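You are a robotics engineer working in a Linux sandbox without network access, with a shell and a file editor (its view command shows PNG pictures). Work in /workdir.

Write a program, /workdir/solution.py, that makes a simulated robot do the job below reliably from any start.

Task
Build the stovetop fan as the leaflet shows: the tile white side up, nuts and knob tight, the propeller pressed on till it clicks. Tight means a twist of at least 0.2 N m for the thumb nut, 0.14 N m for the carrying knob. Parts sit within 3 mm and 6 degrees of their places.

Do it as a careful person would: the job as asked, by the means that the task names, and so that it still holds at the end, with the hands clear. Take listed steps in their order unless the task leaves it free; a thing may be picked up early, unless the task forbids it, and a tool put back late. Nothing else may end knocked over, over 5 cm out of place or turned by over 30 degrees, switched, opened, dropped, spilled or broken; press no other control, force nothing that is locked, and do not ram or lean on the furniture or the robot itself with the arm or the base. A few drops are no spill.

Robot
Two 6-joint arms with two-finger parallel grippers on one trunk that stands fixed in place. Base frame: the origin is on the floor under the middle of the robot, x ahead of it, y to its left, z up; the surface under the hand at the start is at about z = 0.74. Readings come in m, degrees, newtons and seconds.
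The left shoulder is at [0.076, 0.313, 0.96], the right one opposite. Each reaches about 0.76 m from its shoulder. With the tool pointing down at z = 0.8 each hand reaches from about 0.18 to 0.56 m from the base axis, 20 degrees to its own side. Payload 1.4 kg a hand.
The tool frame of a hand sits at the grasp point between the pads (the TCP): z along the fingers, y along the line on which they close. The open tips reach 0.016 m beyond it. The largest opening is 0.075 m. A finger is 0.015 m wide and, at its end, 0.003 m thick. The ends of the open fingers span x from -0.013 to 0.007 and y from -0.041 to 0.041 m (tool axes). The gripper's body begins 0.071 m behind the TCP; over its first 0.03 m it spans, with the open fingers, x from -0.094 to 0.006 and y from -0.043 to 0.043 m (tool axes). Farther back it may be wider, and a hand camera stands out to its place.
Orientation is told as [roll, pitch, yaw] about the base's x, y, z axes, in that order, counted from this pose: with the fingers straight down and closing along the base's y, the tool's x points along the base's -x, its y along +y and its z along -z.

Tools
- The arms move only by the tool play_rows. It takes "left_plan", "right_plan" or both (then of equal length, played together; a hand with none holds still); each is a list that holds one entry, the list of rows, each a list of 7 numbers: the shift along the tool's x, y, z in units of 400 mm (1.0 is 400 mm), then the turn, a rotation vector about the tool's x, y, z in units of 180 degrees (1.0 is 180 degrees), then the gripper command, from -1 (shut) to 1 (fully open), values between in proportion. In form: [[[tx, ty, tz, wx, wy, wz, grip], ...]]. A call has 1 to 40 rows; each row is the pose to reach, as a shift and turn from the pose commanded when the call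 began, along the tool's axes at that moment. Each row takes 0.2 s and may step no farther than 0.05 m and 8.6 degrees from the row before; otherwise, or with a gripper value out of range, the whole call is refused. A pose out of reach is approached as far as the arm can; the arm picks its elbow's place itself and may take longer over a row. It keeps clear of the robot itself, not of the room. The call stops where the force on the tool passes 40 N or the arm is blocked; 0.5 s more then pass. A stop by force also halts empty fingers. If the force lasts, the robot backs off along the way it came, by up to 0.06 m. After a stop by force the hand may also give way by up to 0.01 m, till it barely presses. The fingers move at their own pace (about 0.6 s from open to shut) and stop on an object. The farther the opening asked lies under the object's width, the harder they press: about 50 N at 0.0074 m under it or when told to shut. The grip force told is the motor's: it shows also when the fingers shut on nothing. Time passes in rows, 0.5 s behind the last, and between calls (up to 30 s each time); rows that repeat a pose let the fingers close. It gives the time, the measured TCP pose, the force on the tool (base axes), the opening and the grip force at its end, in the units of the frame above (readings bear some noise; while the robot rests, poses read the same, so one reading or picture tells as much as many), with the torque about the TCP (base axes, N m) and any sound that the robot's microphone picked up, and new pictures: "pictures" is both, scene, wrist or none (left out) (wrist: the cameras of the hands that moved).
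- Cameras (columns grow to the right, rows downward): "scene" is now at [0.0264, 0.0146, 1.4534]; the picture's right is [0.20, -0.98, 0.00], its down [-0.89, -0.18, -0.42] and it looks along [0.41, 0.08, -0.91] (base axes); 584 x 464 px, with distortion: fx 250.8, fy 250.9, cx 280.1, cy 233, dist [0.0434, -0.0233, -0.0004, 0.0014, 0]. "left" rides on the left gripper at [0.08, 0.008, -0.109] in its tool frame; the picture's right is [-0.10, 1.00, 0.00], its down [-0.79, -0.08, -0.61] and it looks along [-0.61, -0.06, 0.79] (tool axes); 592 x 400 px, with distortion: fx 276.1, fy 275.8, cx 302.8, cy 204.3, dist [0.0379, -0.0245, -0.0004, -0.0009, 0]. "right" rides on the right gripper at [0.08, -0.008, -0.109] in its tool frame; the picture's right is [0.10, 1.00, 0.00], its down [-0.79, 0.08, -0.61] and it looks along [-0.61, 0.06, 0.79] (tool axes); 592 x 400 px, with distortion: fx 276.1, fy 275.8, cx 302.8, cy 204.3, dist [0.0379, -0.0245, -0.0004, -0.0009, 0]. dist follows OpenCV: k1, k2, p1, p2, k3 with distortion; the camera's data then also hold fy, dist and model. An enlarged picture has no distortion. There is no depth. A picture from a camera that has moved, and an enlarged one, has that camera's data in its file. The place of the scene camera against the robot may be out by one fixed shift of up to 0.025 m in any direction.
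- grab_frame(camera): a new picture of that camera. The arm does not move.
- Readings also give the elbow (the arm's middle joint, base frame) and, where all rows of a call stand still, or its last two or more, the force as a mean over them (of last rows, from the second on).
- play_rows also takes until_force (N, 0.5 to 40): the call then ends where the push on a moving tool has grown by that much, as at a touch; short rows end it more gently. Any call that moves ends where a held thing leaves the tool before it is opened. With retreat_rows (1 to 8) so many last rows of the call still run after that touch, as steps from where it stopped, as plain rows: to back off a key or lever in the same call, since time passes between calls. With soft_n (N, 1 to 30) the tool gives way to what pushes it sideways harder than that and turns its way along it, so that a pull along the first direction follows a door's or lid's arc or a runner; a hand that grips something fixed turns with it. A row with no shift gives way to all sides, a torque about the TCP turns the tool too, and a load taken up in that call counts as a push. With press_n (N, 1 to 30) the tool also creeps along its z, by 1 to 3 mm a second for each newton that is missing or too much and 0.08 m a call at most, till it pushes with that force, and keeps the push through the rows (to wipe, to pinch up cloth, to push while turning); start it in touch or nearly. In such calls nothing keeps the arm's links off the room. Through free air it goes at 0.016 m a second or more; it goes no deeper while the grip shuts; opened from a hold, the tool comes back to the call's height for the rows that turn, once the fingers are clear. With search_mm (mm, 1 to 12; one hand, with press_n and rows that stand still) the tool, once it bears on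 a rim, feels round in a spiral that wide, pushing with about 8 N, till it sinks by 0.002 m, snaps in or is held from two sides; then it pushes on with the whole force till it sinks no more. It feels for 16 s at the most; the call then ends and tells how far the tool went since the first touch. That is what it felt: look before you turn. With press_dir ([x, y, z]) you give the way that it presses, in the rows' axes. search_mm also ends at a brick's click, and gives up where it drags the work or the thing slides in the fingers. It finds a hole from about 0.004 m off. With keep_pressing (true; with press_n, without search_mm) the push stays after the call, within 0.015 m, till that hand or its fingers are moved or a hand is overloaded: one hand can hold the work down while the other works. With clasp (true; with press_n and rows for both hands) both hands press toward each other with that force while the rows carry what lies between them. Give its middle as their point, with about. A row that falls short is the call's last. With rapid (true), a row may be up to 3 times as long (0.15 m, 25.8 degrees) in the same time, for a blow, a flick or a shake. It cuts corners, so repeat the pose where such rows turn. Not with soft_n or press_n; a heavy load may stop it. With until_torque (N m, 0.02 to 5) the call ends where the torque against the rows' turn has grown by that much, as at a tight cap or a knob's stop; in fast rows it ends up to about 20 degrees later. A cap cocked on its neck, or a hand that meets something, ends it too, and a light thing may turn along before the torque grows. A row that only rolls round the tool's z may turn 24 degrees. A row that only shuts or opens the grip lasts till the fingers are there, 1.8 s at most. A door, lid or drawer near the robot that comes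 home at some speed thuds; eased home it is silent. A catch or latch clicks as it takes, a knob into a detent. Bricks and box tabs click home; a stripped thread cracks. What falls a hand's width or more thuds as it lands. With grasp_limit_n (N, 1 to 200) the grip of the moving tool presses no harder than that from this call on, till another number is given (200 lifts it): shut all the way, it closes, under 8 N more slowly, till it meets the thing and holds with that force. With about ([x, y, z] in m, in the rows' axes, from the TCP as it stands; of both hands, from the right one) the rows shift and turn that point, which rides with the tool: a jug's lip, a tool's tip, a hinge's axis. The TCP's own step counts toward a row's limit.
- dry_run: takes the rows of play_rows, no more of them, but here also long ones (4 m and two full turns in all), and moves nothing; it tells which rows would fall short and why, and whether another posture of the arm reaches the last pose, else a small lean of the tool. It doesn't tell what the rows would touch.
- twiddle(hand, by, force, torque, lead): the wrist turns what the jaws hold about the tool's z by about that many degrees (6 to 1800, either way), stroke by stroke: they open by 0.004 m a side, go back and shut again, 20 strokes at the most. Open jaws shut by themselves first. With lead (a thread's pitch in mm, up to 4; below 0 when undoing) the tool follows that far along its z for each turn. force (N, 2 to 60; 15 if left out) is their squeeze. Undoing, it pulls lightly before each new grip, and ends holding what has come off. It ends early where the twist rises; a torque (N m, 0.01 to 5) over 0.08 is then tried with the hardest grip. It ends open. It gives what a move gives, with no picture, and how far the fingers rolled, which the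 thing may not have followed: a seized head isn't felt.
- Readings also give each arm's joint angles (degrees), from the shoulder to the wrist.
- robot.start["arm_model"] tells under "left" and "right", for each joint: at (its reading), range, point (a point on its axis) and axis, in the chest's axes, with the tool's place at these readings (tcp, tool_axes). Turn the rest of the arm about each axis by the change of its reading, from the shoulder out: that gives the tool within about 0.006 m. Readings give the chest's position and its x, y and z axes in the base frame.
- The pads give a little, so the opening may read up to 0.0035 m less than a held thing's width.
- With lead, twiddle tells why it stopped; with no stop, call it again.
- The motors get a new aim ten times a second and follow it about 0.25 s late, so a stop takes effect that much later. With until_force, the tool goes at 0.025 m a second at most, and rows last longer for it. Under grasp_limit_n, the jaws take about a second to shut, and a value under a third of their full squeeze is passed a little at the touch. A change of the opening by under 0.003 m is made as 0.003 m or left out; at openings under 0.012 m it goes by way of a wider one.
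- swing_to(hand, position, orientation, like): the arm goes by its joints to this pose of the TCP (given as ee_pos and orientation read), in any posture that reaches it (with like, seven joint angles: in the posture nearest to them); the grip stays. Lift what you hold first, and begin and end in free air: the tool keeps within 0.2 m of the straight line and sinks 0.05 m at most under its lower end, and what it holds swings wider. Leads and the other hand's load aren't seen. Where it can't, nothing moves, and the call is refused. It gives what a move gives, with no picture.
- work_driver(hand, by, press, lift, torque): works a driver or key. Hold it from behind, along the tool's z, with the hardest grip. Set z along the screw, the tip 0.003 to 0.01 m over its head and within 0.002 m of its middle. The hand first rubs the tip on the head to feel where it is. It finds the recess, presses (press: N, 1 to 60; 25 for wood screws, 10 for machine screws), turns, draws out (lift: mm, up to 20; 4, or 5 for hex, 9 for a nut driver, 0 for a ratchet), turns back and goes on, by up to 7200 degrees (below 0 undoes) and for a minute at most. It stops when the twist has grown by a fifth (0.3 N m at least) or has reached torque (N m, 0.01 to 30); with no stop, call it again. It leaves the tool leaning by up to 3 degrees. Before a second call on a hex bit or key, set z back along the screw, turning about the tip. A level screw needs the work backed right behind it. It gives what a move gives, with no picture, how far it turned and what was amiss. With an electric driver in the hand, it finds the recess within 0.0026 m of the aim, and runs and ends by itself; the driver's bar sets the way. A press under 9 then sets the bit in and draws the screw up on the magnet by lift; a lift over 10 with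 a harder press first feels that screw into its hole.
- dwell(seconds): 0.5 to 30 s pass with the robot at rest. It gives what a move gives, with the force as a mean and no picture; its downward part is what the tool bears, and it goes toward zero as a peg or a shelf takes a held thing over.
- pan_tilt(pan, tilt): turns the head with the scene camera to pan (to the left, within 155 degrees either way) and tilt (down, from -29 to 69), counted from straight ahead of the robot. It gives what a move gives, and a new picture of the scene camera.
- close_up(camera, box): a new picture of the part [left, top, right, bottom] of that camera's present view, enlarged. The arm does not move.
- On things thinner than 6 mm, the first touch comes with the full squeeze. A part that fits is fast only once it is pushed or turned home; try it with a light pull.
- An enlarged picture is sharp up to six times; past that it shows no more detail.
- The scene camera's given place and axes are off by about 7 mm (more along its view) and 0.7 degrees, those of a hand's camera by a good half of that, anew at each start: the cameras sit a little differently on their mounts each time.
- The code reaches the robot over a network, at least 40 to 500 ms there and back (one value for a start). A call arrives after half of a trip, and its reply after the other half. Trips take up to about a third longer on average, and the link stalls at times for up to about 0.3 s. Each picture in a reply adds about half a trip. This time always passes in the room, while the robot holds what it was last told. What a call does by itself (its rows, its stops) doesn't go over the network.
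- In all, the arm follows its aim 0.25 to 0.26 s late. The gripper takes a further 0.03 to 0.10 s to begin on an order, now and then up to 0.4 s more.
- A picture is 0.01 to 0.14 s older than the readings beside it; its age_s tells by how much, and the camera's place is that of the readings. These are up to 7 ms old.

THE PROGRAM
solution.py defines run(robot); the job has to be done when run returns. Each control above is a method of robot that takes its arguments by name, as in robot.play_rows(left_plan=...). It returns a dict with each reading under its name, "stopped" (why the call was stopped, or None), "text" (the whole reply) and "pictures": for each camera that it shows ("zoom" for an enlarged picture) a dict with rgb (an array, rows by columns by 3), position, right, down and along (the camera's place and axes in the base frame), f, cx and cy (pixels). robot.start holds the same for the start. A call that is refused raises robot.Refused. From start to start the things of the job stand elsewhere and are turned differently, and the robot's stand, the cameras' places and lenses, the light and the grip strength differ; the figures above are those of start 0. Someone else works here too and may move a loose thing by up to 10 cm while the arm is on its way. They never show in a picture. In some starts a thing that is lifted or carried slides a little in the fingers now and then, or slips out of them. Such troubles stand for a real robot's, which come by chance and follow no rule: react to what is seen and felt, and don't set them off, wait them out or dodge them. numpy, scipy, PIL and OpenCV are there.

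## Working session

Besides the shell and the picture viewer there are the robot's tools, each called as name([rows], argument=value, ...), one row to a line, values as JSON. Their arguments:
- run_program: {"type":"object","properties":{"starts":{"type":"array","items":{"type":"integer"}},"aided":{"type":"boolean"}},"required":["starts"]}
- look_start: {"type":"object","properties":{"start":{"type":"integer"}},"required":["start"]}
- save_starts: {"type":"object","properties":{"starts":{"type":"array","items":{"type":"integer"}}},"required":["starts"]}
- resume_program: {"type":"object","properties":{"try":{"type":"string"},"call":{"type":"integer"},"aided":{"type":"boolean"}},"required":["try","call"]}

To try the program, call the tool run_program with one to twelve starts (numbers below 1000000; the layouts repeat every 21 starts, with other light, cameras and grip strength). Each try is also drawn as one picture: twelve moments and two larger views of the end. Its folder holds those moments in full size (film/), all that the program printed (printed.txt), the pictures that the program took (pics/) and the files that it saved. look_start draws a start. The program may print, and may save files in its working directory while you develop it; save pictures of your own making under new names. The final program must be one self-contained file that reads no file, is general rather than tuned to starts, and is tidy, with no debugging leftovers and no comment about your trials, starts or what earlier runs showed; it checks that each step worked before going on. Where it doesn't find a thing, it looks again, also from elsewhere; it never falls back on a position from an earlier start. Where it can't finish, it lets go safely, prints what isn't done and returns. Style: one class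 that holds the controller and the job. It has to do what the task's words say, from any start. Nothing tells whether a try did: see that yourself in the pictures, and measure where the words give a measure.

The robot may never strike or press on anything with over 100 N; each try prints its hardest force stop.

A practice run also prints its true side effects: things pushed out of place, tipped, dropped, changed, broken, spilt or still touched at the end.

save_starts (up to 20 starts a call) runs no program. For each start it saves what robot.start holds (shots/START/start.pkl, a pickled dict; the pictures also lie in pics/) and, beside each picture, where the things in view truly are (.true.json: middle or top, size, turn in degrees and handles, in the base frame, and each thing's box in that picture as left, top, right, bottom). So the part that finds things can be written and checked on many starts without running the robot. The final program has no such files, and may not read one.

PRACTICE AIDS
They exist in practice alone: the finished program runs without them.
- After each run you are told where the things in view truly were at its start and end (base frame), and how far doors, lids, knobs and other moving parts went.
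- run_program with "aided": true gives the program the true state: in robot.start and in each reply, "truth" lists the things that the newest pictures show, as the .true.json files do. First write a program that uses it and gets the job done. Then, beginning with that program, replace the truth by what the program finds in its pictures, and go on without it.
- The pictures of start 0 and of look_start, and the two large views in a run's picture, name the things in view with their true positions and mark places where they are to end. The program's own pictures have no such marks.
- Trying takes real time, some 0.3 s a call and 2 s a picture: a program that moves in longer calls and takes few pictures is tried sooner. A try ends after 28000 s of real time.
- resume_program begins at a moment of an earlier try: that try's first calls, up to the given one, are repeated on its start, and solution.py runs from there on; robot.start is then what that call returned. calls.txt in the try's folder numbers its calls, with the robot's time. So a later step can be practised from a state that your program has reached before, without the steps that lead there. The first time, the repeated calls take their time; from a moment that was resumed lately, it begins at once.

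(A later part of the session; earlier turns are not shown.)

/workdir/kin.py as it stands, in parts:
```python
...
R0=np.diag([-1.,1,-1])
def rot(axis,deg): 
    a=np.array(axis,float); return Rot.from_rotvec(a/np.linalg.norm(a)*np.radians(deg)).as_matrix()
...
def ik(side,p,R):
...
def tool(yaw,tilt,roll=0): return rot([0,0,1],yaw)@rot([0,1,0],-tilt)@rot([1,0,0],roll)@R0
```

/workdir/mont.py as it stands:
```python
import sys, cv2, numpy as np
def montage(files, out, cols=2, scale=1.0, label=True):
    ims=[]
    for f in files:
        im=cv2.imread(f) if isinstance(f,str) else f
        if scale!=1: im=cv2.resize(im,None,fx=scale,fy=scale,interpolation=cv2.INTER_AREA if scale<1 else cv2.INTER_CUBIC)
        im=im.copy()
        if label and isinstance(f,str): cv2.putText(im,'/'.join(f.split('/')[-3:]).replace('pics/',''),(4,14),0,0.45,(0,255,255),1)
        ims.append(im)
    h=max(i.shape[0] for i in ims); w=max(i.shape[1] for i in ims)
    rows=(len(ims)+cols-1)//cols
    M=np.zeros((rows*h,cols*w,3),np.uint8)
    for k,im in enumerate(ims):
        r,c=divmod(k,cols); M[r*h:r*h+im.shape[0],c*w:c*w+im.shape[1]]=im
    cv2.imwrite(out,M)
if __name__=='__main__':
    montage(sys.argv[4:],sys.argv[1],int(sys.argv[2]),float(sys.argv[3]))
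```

run_program(starts=[1,12], aided=true)

```text
start 1: the program ran to its end; ended at 131 s after 128 calls; force stops 0; side effects: none; picture: runs/006_start1/film.png
truly, at the start (base frame, m): fan foot middle [0.314, -0.025, 0.791], turned -60.0 degrees; round thermometer middle [0.57, -0.135, 0.747], turned -151.0 degrees; thermo tile middle [0.479, 0.093, 0.745], turned -38.0 degrees; finned block middle [0.587, 0.217, 0.79], turned -105.0 degrees; fan motor middle [0.453, -0.207, 0.755], turned -101.0 degrees; insulating spacer middle [0.545, 0.029, 0.745], turned 3.0 degrees; insulating spacer middle [0.477, 0.157, 0.745], turned 69.0 degrees; thumb nut middle [0.508, -0.279, 0.747], turned -176.0 degrees; thumb nut middle [0.381, -0.318, 0.747], turned 40.0 degrees; carrying knob middle [0.672, -0.027, 0.754], turned -23.0 degrees; propeller middle [0.539, -0.455, 0.755], turned 47.0 degrees
truly, at the end (base frame, m): fan foot middle [0.314, -0.025, 0.791], turned -60.0 degrees; round thermometer middle [0.57, -0.135, 0.747], turned -151.0 degrees; thermo tile middle [0.479, 0.093, 0.745], turned -38.0 degrees; finned block middle [0.587, 0.217, 0.79], turned -105.0 degrees; insulating spacer middle [0.545, 0.029, 0.745], turned 3.0 degrees; insulating spacer middle [0.477, 0.157, 0.745], turned 69.0 degrees; thumb nut middle [0.381, -0.318, 0.747], turned 40.0 degrees; carrying knob middle [0.672, -0.027, 0.754], turned -23.0 degrees
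no ik block 0 0
no ik block 50 0
no ik block -50 0
no ik block -90 0
no ik block 90 0
0 block left 0 35
1 block left 0 20
2 block left -40 35
3 block left 40 35
no ik block -80 20
no ik block 0 -15
4 foot right 0 0
5 foot right 60 0
6 foot right -60 0
7 foot right 100 0
8 foot right -100 0
9 foot right 0 35
no ik foot 0 -20
10 foot right 40 35
11 foot right -40 35

start 12: the program ran to its end; ended at 46 s after 59 calls; force stops 0; side effects: none; picture: runs/006_start12/film.png
truly, at the start (base frame, m): fan foot middle [0.562, 0.116, 0.791], turned 84.0 degrees; round thermometer middle [0.568, -0.069, 0.747], turned 101.0 degrees; thermo tile middle [0.444, 0.334, 0.745], turned 161.0 degrees; finned block middle [0.534, 0.302, 0.79], turned -79.0 degrees; fan motor middle [0.466, -0.032, 0.755], turned -64.0 degrees; insulating spacer middle [0.642, 0.436, 0.745], turned -53.0 degrees; insulating spacer middle [0.417, 0.046, 0.745], turned 29.0 degrees; thumb nut middle [0.39, -0.29, 0.747], turned 2.0 degrees; thumb nut middle [0.66, -0.119, 0.747], turned -58.0 degrees; carrying knob middle [0.573, 0.423, 0.754], turned -103.0 degrees; propeller middle [0.524, -0.253, 0.755], turned 163.0 degrees
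truly, at the end (base frame, m): fan foot middle [0.562, 0.116, 0.791], turned 84.0 degrees; round thermometer middle [0.568, -0.069, 0.747], turned 101.0 degrees; thermo tile middle [0.444, 0.334, 0.745], turned 161.0 degrees; finned block middle [0.534, 0.302, 0.79], turned -79.0 degrees; fan motor middle [0.466, -0.032, 0.755], turned -64.0 degrees; insulating spacer middle [0.642, 0.436, 0.745], turned -53.0 degrees; insulating spacer middle [0.417, 0.046, 0.745], turned 29.0 degrees; thumb nut middle [0.66, -0.119, 0.747], turned -58.0 degrees; carrying knob middle [0.573, 0.423, 0.754], turned -103.0 degrees; propeller middle [0.524, -0.253, 0.755], turned 163.0 degrees; leaflet middle [0.821, 0.132, 0.873], turned -99.0 degrees
no ik block 0 0
no ik block 50 0
no ik block -50 0
0 block left -90 0
1 block left 90 0
2 block left 0 35
3 block left 0 20
4 block left -40 35
5 block left 40 35
6 block left -80 20
no ik block 0 -15
no ik foot 0 0
no ik foot 60 0
no ik foot -60 0
no ik foot 100 0
no ik foot -100 0
7 foot right 0 35
no ik foot 0 -20
no ik foot 40 35
no ik foot -40 35
```

```bash
cd /workdir; python3 - <<'EOF'
import pickle,cv2,numpy as np
from mont import montage
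A=pickle.load(open('runs/006_start1/log.pkl','rb'));B=pickle.load(open('runs/006_start12/log.pkl','rb'))
def im(L,i,k='zoom',g=1):
    a=L[i][k]['rgb'][:,:,::-1].copy(); a=(255*(a/255.)**g).astype(np.uint8); cv2.putText(a,str(i),(4,18),0,.6,(0,255,255),1); return a
montage([im(A,i,'zoom2',.6) for i in (0,2,3)]+[im(B,i,'zoom2',.6) for i in (0,1,2,4,5,6)],'tmp/m.png',3)
montage([im(A,i) for i in (12,13,14,16,18,19)],'tmp/m2.png',3)
EOF
```

```text
(no output)
```

View /workdir/tmp/m.png

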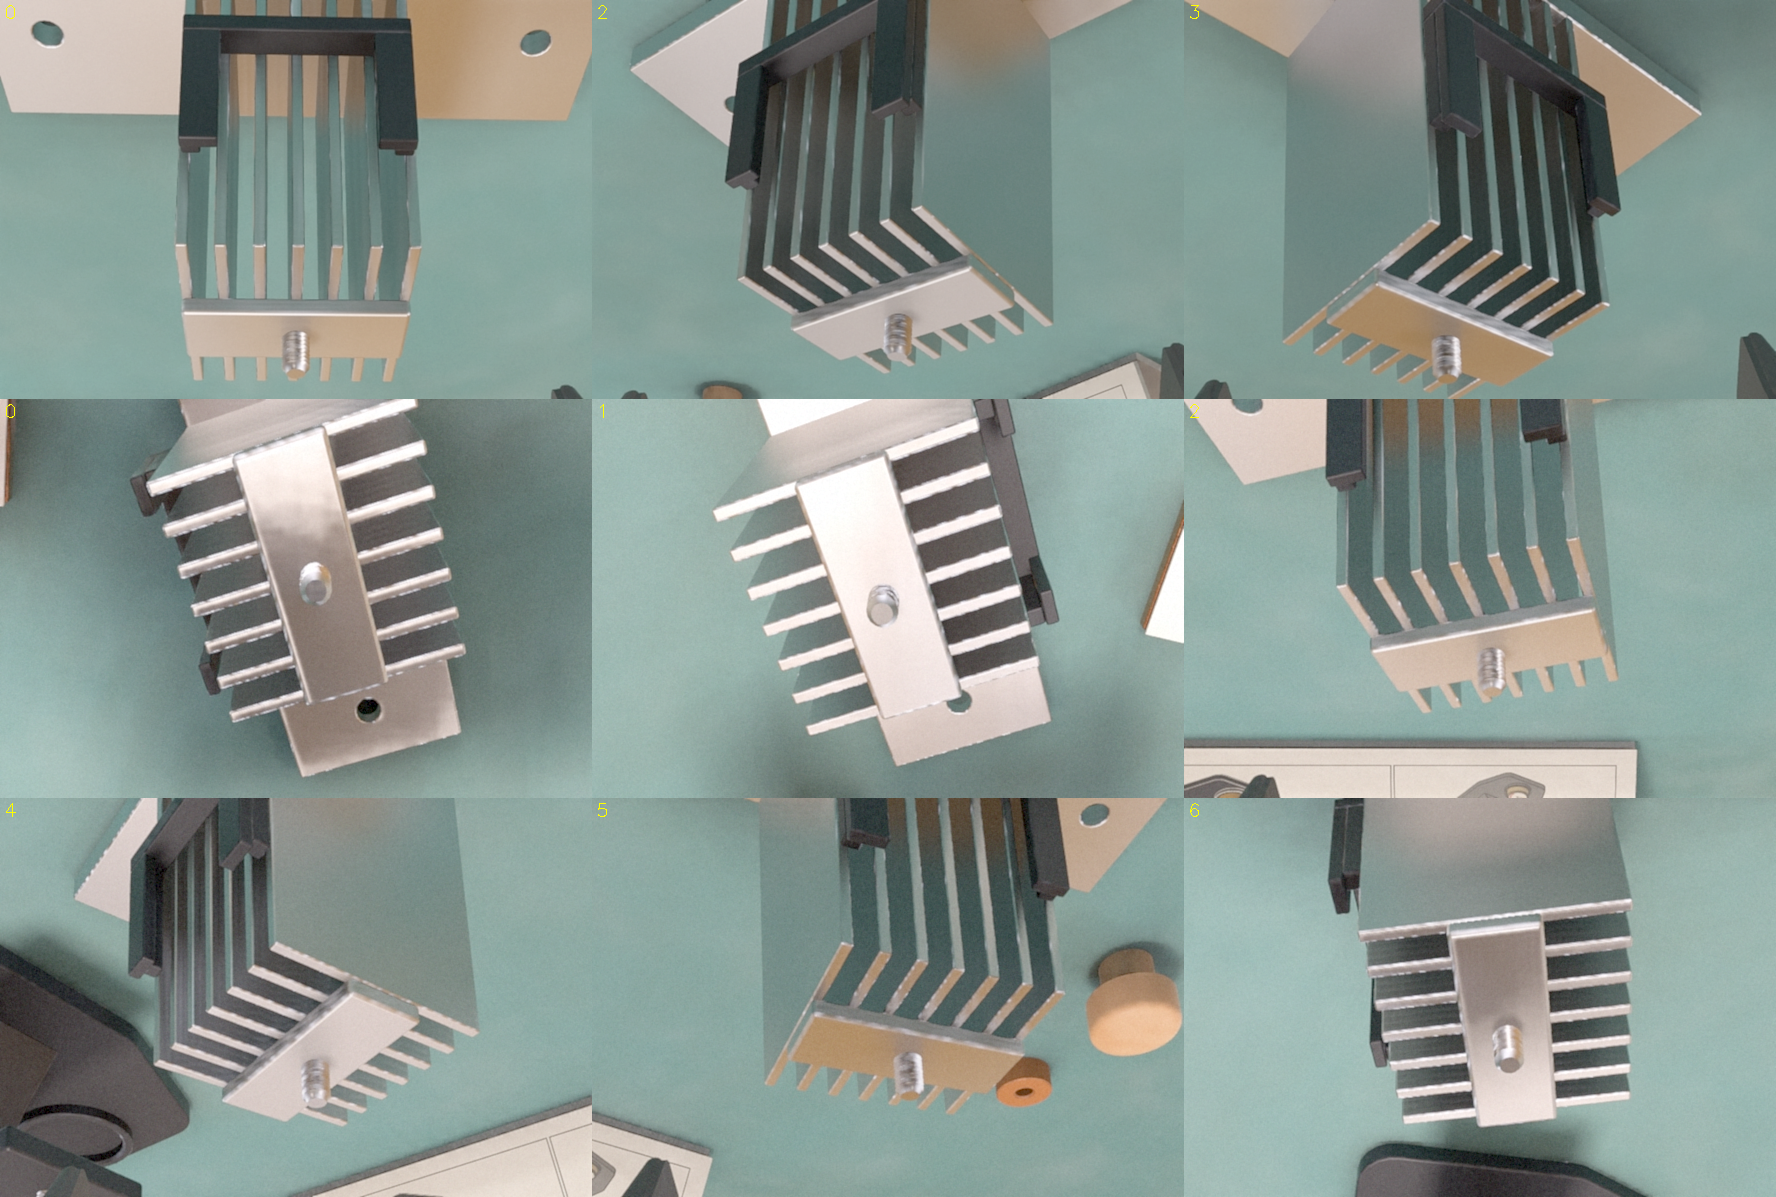

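View /workdir/tmp/m2.png

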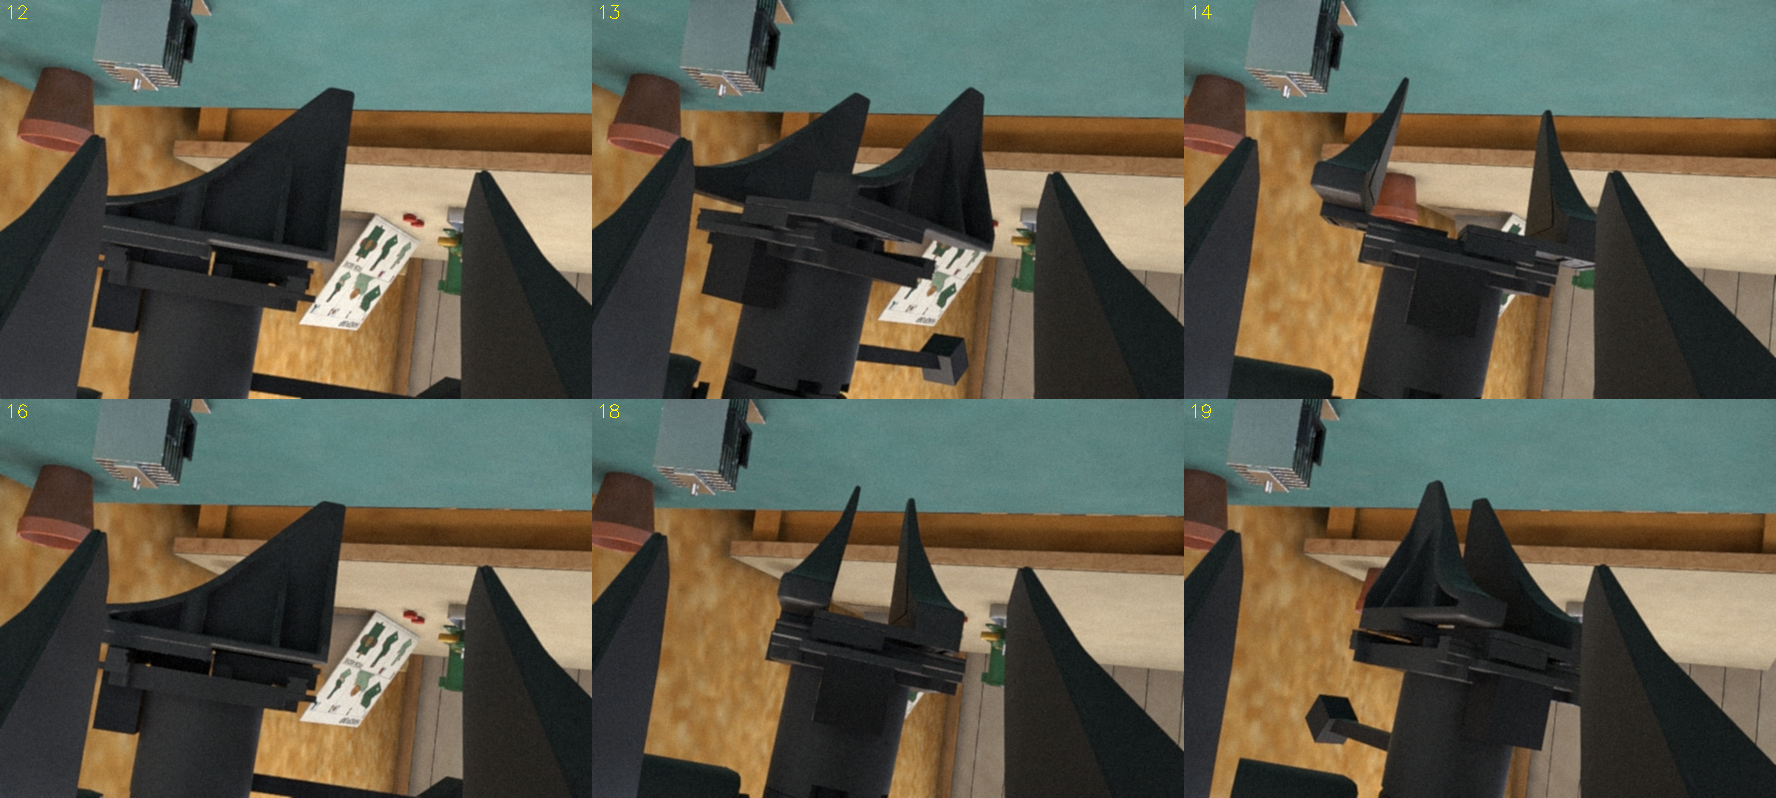

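```bash
cd /workdir; cat >> kin.py <<'EOF'
def fk2(side,q):
    sg=1 if side=='left' else -1
    A=rot([0,0,1],-sg*q[0]); Y=[0,1,0]
    p=np.array([.02,0,0])+rot(Y,q[1])@[0,0,.264]+rot(Y,q[1]+q[3]-90)@[.245,0,.06]
    L=rot(Y,q[1]+q[3]+q[4]-90); p=p+L@[.074,0,0]
    L=L@rot([0,0,1],sg*(q[5]-90))@rot([1,0,0],-sg*q[6])@np.array([[0,0,1.],[0,1,0],[-1,0,0]])
    p=p+L@[.044,0,.1663]
    return A@p+[.06,.3*sg,.96],A@L
def rpy(R): return Rot.from_matrix(R@R0.T).as_euler('xyz',degrees=True)
def pose(r,h): return np.array(r[h+'_ee_pos']),Rot.from_euler('xyz',r[h+'_orientation'],degrees=True).as_matrix()@R0
EOF
cat > solution.py <<'EOF'
import sys; sys.path.insert(0,'/workdir')
import numpy as np, cv2, pickle, time
from kin import *
def run(robot):
    T={}
    for t in robot.start['truth']: T.setdefault(t['name'].split()[-1],[]).append(t)
    log=[];rng=np.random.default_rng(0)
    for h in ('left','right'):
        sg=1 if h=='left' else -1
        robot.swing_to(hand=h,position=[.25,.45*sg,.98],orientation=[0,0,0])
    c=np.array(T['foot'][0]['centre'])
    for h,yr,tl in (('right',0,0),('right',20,33),('left',-40,0),('left',0,20)):
        sg=1 if h=='left' else -1
        az=np.degrees(np.arctan2(c[1]-.3*sg,c[0]-.06))+yr
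        R=tool(az,tl); cam=np.array([.08,.008*sg,-.109]); al=np.array([-.61,-.06*sg,.79])+np.array([.25,0,.2]); al/=np.linalg.norm(al)
        p=c-R@al*.25-R@cam
        r=robot.swing_to(hand=h,position=list(p),orientation=list(rpy(R)))
        q0=ik(h,p,R); qc=q0.copy()
        for k in range(45):
            amp=np.array([1.2,1.2,0,1.5,2,2,2.5])
            if k%3==0: step=rng.uniform(-1,1,7)*amp+q0-qc; dirn=np.sign(step)
            else: step=dirn*rng.uniform(0,.25,7)*amp
            p0,Ra=fk2(h,qc); qc=qc+step; p1,Rb=fk2(h,qc)
            d=Ra.T@(p1-p0); w=Rot.from_matrix(Ra.T@Rb).as_rotvec(degrees=True)
            rows=[list(d*s/.4)+list(w*s/180)+[1.] for s in (.5,1)]
            r=robot.play_rows(**{h+'_plan':[rows]},pictures='wrist')
            r2=robot.grab_frame(camera=h)
            log.append(dict(h=h,k=k,qc=qc.copy(),r={a:b for a,b in r.items() if a not in('pictures','truth','text')},wide=r2['pictures'][h],pic0={a:b for a,b in r['pictures'][h].items() if a!='rgb'},truth=T))
        robot.swing_to(hand=h,position=[p[0],p[1],.97],orientation=list(rpy(R)))
        robot.swing_to(hand=h,position=[.25,.45*sg,.98],orientation=[0,0,0])
    print(r2['text'])
    pickle.dump(log,open('log.pkl','wb'))
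EOF
```

```text
(no output)
```

run_program(starts=[1,2], aided=true)

```text
start 1: the program ran to its end; ended at 343 s after 374 calls; force stops 0; side effects: none; picture: runs/007_start1/film.png
truly, at the start (base frame, m): fan foot middle [0.314, -0.025, 0.791], turned -60.0 degrees; round thermometer middle [0.57, -0.135, 0.747], turned -151.0 degrees; thermo tile middle [0.479, 0.093, 0.745], turned -38.0 degrees; finned block middle [0.587, 0.217, 0.79], turned -105.0 degrees; fan motor middle [0.453, -0.207, 0.755], turned -101.0 degrees; insulating spacer middle [0.545, 0.029, 0.745], turned 3.0 degrees; insulating spacer middle [0.477, 0.157, 0.745], turned 69.0 degrees; thumb nut middle [0.508, -0.279, 0.747], turned -176.0 degrees; thumb nut middle [0.381, -0.318, 0.747], turned 40.0 degrees; carrying knob middle [0.672, -0.027, 0.754], turned -23.0 degrees; propeller middle [0.539, -0.455, 0.755], turned 47.0 degrees
truly, at the end (base frame, m): fan foot middle [0.314, -0.025, 0.791], turned -60.0 degrees; round thermometer middle [0.57, -0.135, 0.747], turned -151.0 degrees; thermo tile middle [0.479, 0.093, 0.745], turned -38.0 degrees; finned block middle [0.587, 0.217, 0.79], turned -105.0 degrees; fan motor middle [0.453, -0.207, 0.755], turned -101.0 degrees; insulating spacer middle [0.545, 0.029, 0.745], turned 3.0 degrees; insulating spacer middle [0.477, 0.157, 0.745], turned 69.0 degrees; thumb nut middle [0.508, -0.279, 0.747], turned -176.0 degrees; thumb nut middle [0.381, -0.318, 0.747], turned 40.0 degrees; carrying knob middle [0.672, -0.027, 0.754], turned -23.0 degrees; propeller middle [0.539, -0.455, 0.755], turned 47.0 degrees
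taken

start 2: the program crashed; ended at 74 s after 94 calls; force stops 0; side effects: none; picture: runs/007_start2/film.png
truly, at the start (base frame, m): fan foot middle [0.356, -0.014, 0.791], turned 142.0 degrees; round thermometer middle [0.756, 0.263, 0.747], turned 29.0 degrees; thermo tile middle [0.461, 0.175, 0.745], turned -151.0 degrees; finned block middle [0.615, 0.036, 0.79], turned -1.0 degrees; fan motor middle [0.551, -0.128, 0.755], turned -112.0 degrees; insulating spacer middle [0.395, 0.201, 0.745], turned 48.0 degrees; insulating spacer middle [0.622, 0.267, 0.745], turned 167.0 degrees; thumb nut middle [0.389, -0.324, 0.747], turned -48.0 degrees; thumb nut middle [0.409, -0.166, 0.747], turned -136.0 degrees; carrying knob middle [0.342, 0.163, 0.754], turned -82.0 degrees; propeller middle [0.576, -0.281, 0.755], turned -107.0 degrees
truly, at the end (base frame, m): fan foot middle [0.356, -0.014, 0.791], turned 142.0 degrees; round thermometer middle [0.756, 0.263, 0.747], turned 29.0 degrees; thermo tile middle [0.461, 0.175, 0.745], turned -151.0 degrees; finned block middle [0.615, 0.036, 0.79], turned -1.0 degrees; fan motor middle [0.551, -0.128, 0.755], turned -112.0 degrees; insulating spacer middle [0.395, 0.201, 0.745], turned 48.0 degrees; insulating spacer middle [0.622, 0.267, 0.745], turned 167.0 degrees; thumb nut middle [0.409, -0.166, 0.747], turned -136.0 degrees; carrying knob middle [0.342, 0.163, 0.754], turned -82.0 degrees; propeller middle [0.576, -0.281, 0.755], turned -107.0 degrees
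Traceback (most recent call last):
  File "solution.py", line 29, in run
    robot.swing_to(hand=h,position=[p[0],p[1],.97],orientation=list(rpy(R)))
    ~~~~~~~~~~~~~~^^^^^^^^^^^^^^^^^^^^^^^^^^^^^^^^^^^^^^^^^^^^^^^^^^^^^^^^^^
Refused: it found no way there; nothing moved
```

```bash
cd /workdir; cat > plot.py <<'EOF'
import cv2,numpy as np
COL=[(0,0,255),(0,160,0),(255,0,0),(0,160,255),(200,0,200),(120,120,0)]
def panel(series,title='',W=440,H=200,xy=False):
    im=np.full((H,W,3),255,np.uint8)
    xs=[s[0] if xy else np.arange(len(s)) for s in series]; ys=[np.array(s[1] if xy else s,float) for s in series]
    x0,x1=min(map(np.min,xs)),max(map(np.max,xs)); y0,y1=min(map(np.nanmin,ys)),max(map(np.nanmax,ys))
    f=lambda x,y:(int(8+(x-x0)/(x1-x0+1e-12)*(W-16)),int(H-8-(y-y0)/(y1-y0+1e-12)*(H-28)))
    if y0<0<y1: cv2.line(im,f(x0,0),f(x1,0),(200,200,200))
    for k,(x,y) in enumerate(zip(xs,ys)):
        P=[f(a,b) for a,b in zip(x,y) if np.isfinite(b)]
        for i,p in enumerate(P):
            cv2.circle(im,p,2,COL[k%6],-1)
            if i and not xy: cv2.line(im,P[i-1],p,COL[k%6])
    cv2.putText(im,f'{title} y[{y0:.2f},{y1:.2f}] x[{x0:.2f},{x1:.2f}]',(4,13),0,.42,(0,0,0)); cv2.rectangle(im,(0,0),(W-1,H-1),(0,0,0))
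    return im
EOF
python3 - <<'EOF'
from kin import *; from plot import *; from mont import montage
np.set_printoptions(precision=2,suppress=True,linewidth=200)
L=pickle.load(open('runs/007_start1/log.pkl','rb'))
P=[]
Q=np.array([ik(l['h'],*pose(l['r'],l['h'])) for l in L]);C=np.array([l['qc'] for l in L]);J=np.array([l['r'][l['h']+'_joint angles'] for l in L])
print('ik-vs-read',(Q-J).mean(0),(Q-J).std(0))
for j in (0,1,3,4,5,6):
    for g in range(4):
        s=slice(45*g,45*g+45); d=np.diff(Q[s,j]); e=(C[s,j]-Q[s,j])[1:]
        P.append(panel([(d,e)],f'J{j} lag vs move',xy=True,H=170))
montage(P,'tmp/m.png',4)
EOF
```

```text
ik-vs-read [ 0.   -0.    0.    0.01 -0.    0.    0.  ] [0.04 0.05 0.   0.07 0.06 0.04 0.04]
```

View /workdir/tmp/m.png

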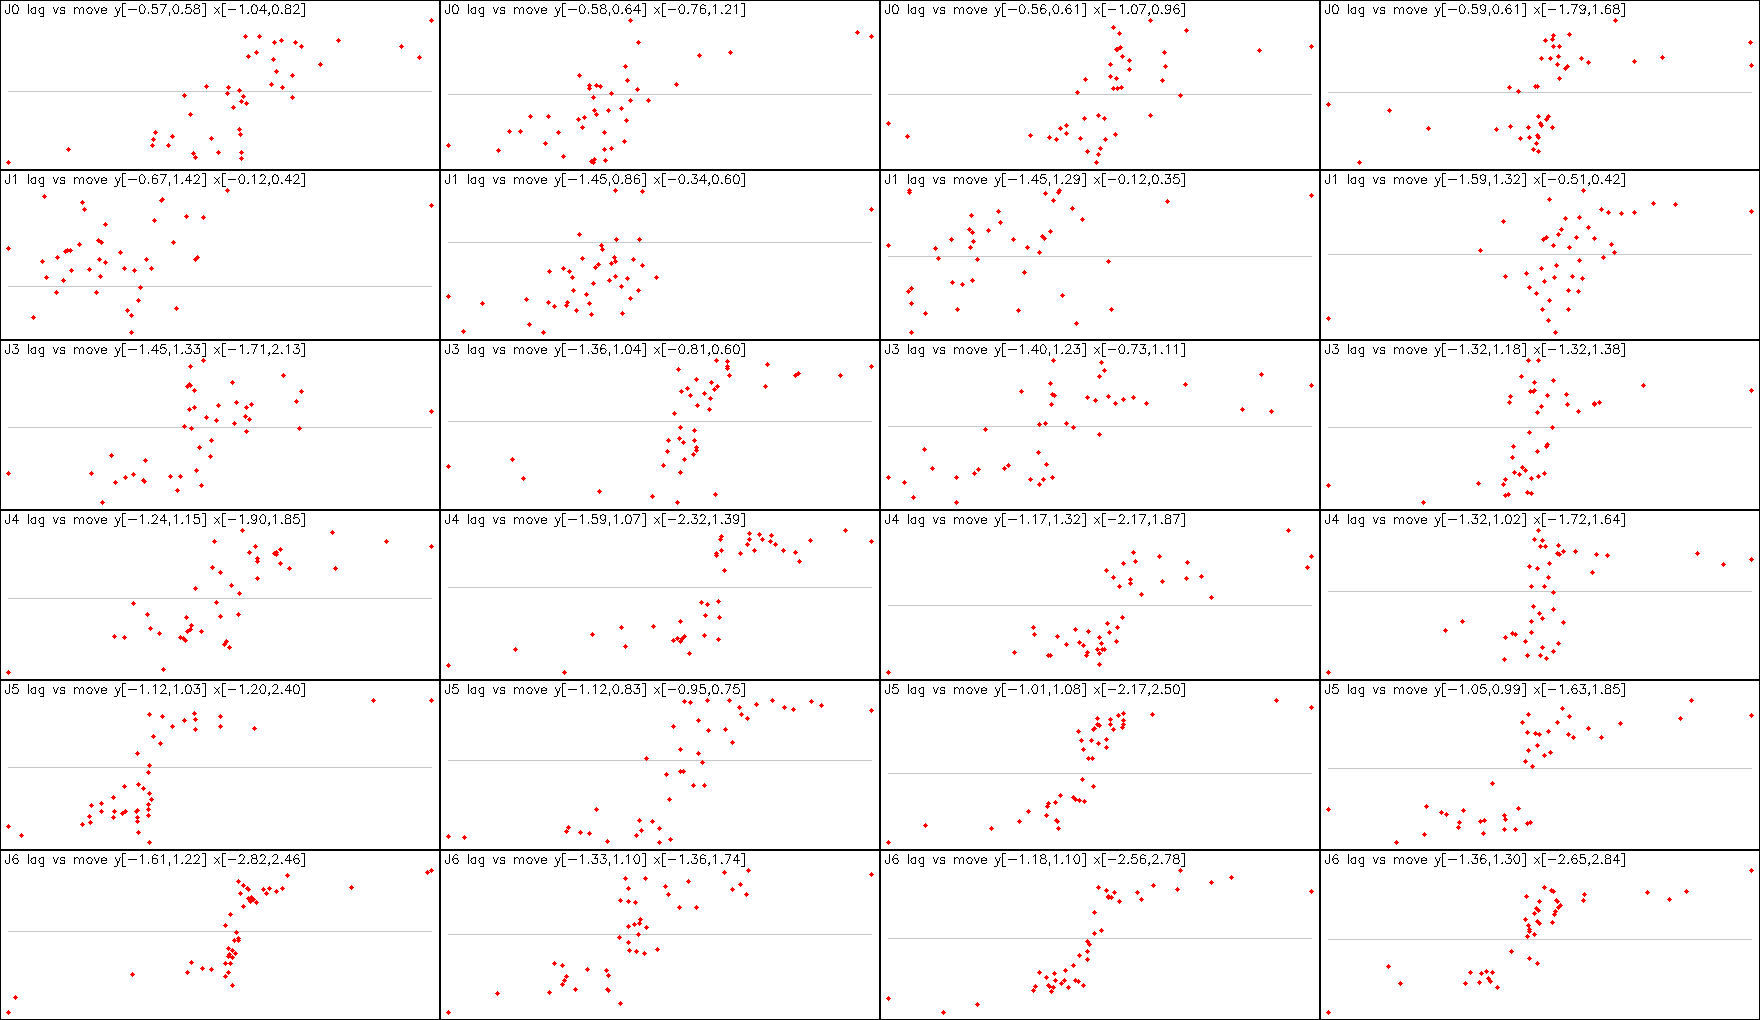

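```bash
cd /workdir; python3 - <<'EOF'
from kin import *; from plot import *; from mont import montage
np.set_printoptions(precision=2,suppress=True,linewidth=200)
L=pickle.load(open('runs/007_start1/log.pkl','rb'))
def cam(p): 
    R=np.array([p['right'],p['down'],p['along']]).T; u,_,v=np.linalg.svd(R); T=np.eye(4);T[:3,:3]=u@v;T[:3,3]=p['position'];return T
X={}
for h in ('left','right'):
    a=[]
    for l in L:
        if l['h']==h:
            p,R=pose(l['r'],h);T=np.eye(4);T[:3,:3]=R;T[:3,3]=p;a.append(np.linalg.inv(T)@cam(l['pic0']))
    X[h]=np.mean(a,0);print(h,np.round(X[h],5).tolist(),np.std(a,0)[:3,3]*1000)
def q(l,k):
    T=cam(l[k])@np.linalg.inv(X[l['h']]);u,_,v=np.linalg.svd(T[:3,:3]);return ik(l['h'],T[:3,3],u@v)
Q0=np.array([q(l,'pic0') for l in L]);Q=np.array([q(l,'wide') for l in L]);C=np.array([l['qc'] for l in L])
print('later motion',np.abs(Q-Q0).mean(0),np.abs(Q-Q0).max(0), np.diff([l['r']['time'] for l in L[:6]]))
P=[]
for j in (0,1,3,4,5,6):
    for g in (1,3):
        s=slice(45*g,45*g+45)
        P.append(panel([C[s,j],Q0[s,j],Q[s,j]],f'J{j}',W=860,H=190))
montage(P,'tmp/m.png',2)
EOF
```

```text
left [[-0.09734, -0.78694, -0.6093, 0.08], [0.99525, -0.07686, -0.05973, 0.00771], [0.00017, -0.61222, 0.79069, -0.11022], [0.0, 0.0, 0.0, 1.0]] [0.2  0.17 0.15]
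right [[0.09764, -0.78718, -0.60895, 0.08072], [0.99522, 0.07712, 0.05988, -0.00762], [-0.00018, -0.61189, 0.79095, -0.10863], [0.0, 0.0, 0.0, 1.0]] [0.24 0.19 0.23]
later motion [0.02 0.02 0.   0.04 0.07 0.05 0.07] [0.12 0.18 0.   0.78 0.59 0.39 0.65] [2.1 1.8 1.9 1.7 1.8]
```

View /workdir/tmp/m.png

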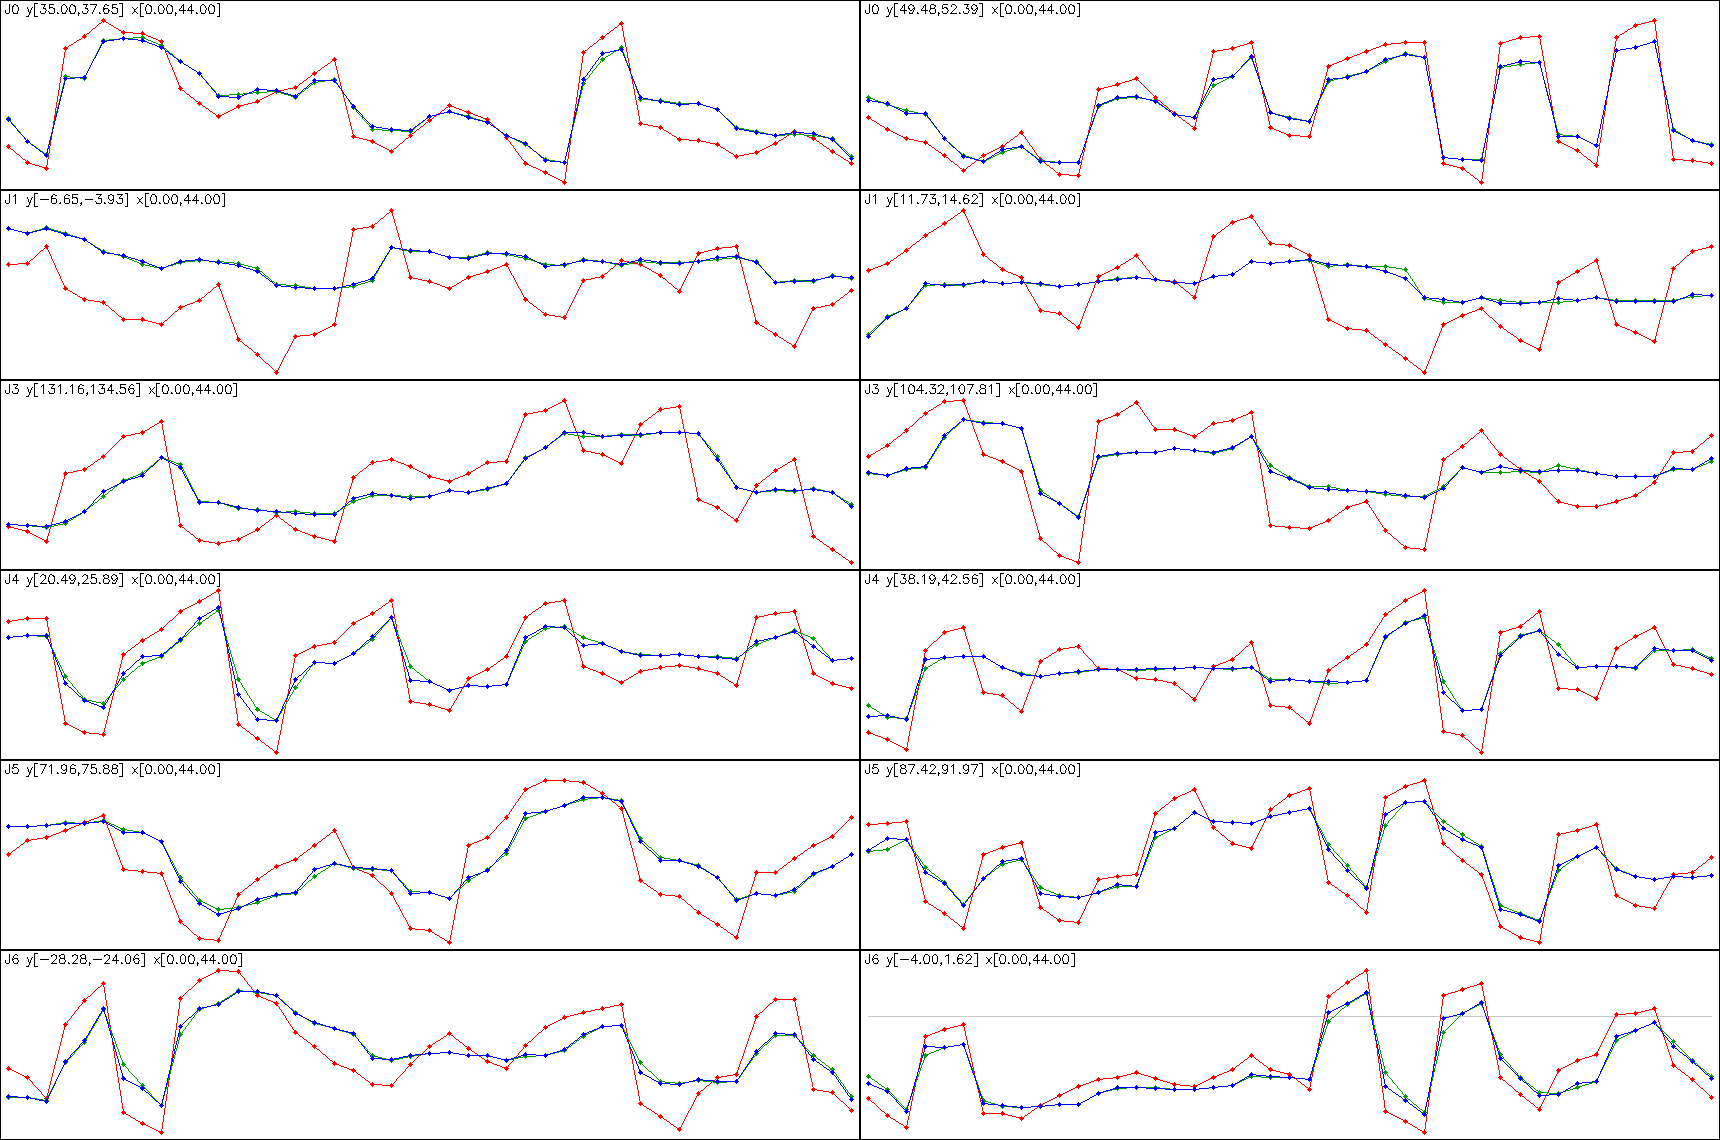

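```bash
cd /workdir
python3 - <<'EOF'
import json,numpy as np
np.set_printoptions(precision=1,suppress=True)
def bp(c,u,z):
    d=np.array(c['along'])+np.array(c['right'])*(u[0]-c['cx'])/c['f']+np.array(c['down'])*(u[1]-c['cy'])/c['f']
    p=np.array(c['position']);return p+d*(z-p[2])/d[2]
c=json.load(open('runs/001_start0/pics/006_zoom.json'))
a=np.radians(-178);R=np.array([[np.cos(a),-np.sin(a)],[np.sin(a),np.cos(a)]])
for H in (.070,.073):
  o=(bp(c,(357,108),.74+H)+bp(c,(329,310),.74+H))/2; print('H',H,o*1000)
  f=lambda u,z:R.T@(bp(c,u,.74+z)-o)[:2]*1000
  print('plate',[f(u,H) for u in ((304,81),(411,93),(267,329),(383,341))])
  print('studs',[f(u,H) for u in ((357,108),(329,310))],[f(u,.103) for u in ((363,63),(337,267))])
  print('base',[f(u,.008) for u in ((163,211),(140,337),(243,397),(414,416),(434,210),(283,190))])
  print('ring',[f(u,.011) for u in ((208,277),(162,277),(255,277))])
  print('frame',[f(u,H+.002) for u in ((300,161),(398,172),(284,238),(389,249))])
c=json.load(open('runs/001_start0/pics/007_zoom.json'))
a=np.radians(45);R=np.array([[np.cos(a),-np.sin(a)],[np.sin(a),np.cos(a)]])
o=bp(c,(795-584,99),.841)
f=lambda u,z:R.T@(bp(c,(u[0]-584,u[1]),.74+z)-o)[:2]*1000
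print('fins',[f(u,.088) for u in ((716,108),(768,184),(885,129),(834,57))])
print('bar',[f(u,.092) for u in ((753,82),(804,158),(843,140),(792,66))])
print('plate',[f(u,.007) for u in ((879,402),(988,348),(918,351),(825,318),(932,267))])
EOF
python3 - <<'EOF'
import pickle,cv2,numpy as np
from mont import montage
A=pickle.load(open('runs/006_start1/log.pkl','rb'))
def im(L,i,k='zoom',g=1):
    a=L[i][k]['rgb'][:,:,::-1].copy(); a=(255*(a/255.)**g).astype(np.uint8); cv2.putText(a,str(i),(4,18),0,.6,(0,255,255),1); return a
montage([im(A,i,'zoom',.55) for i in (4,5,6,8,9,11)],'tmp/m.png',3)
EOF
```

```text
H 0.07 [597.9  -0.8 810. ]
plate [array([-71.5, -25.8]), array([-72.4,  24.6]), array([ 73.7, -26.2]), array([71.8, 24.5])]
studs [array([-59. ,   0.5]), array([59. , -0.5])] [array([-53.6,  -1.2]), array([62.4, -1.2])]
base [array([-37.2, -84.8]), array([ 40.5, -84.9]), array([ 66.7, -31.9]), array([64.2, 48.5]), array([-59.9,  48.1]), array([-60.2, -27.4])]
ring [array([  2.1, -57.3]), array([  5.7, -79.3]), array([ -1.7, -34.8])]
frame [array([-21.1, -22.4]), array([-22. ,  22.5]), array([ 24.3, -24.6]), array([22.8, 22.4])]
H 0.073 [595.2  -0.7 813. ]
plate [array([-71.2, -25.6]), array([-72. ,  24.5]), array([ 73.4, -26.1]), array([71.5, 24.4])]
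studs [array([-58.8,   0.5]), array([58.8, -0.5])] [array([-56.2,  -1.1]), array([59.7, -1.1])]
base [array([-39.8, -84.6]), array([ 37.8, -84.7]), array([ 64.1, -31.8]), array([61.6, 48.6]), array([-62.5,  48.3]), array([-62.8, -27.3])]
ring [array([ -0.6, -57.1]), array([  3.1, -79.2]), array([ -4.3, -34.6])]
frame [array([-21. , -22.3]), array([-21.9,  22.4]), array([ 24.2, -24.5]), array([22.7, 22.3])]
fins [array([26.4, 25. ]), array([-19.2,  24.9]), array([-19.3, -24.7]), array([ 24.8, -24.9])]
bar [array([26.3,  8. ]), array([-19.2,   8.5]), array([-19.4,  -7.9]), array([25.4, -8.3])]
plate [array([-67.4,  25.2]), array([-67.9, -24.7]), array([-53.3,   0.1]), array([-16.9,  24.4]), array([-17.7, -25.1])]
```

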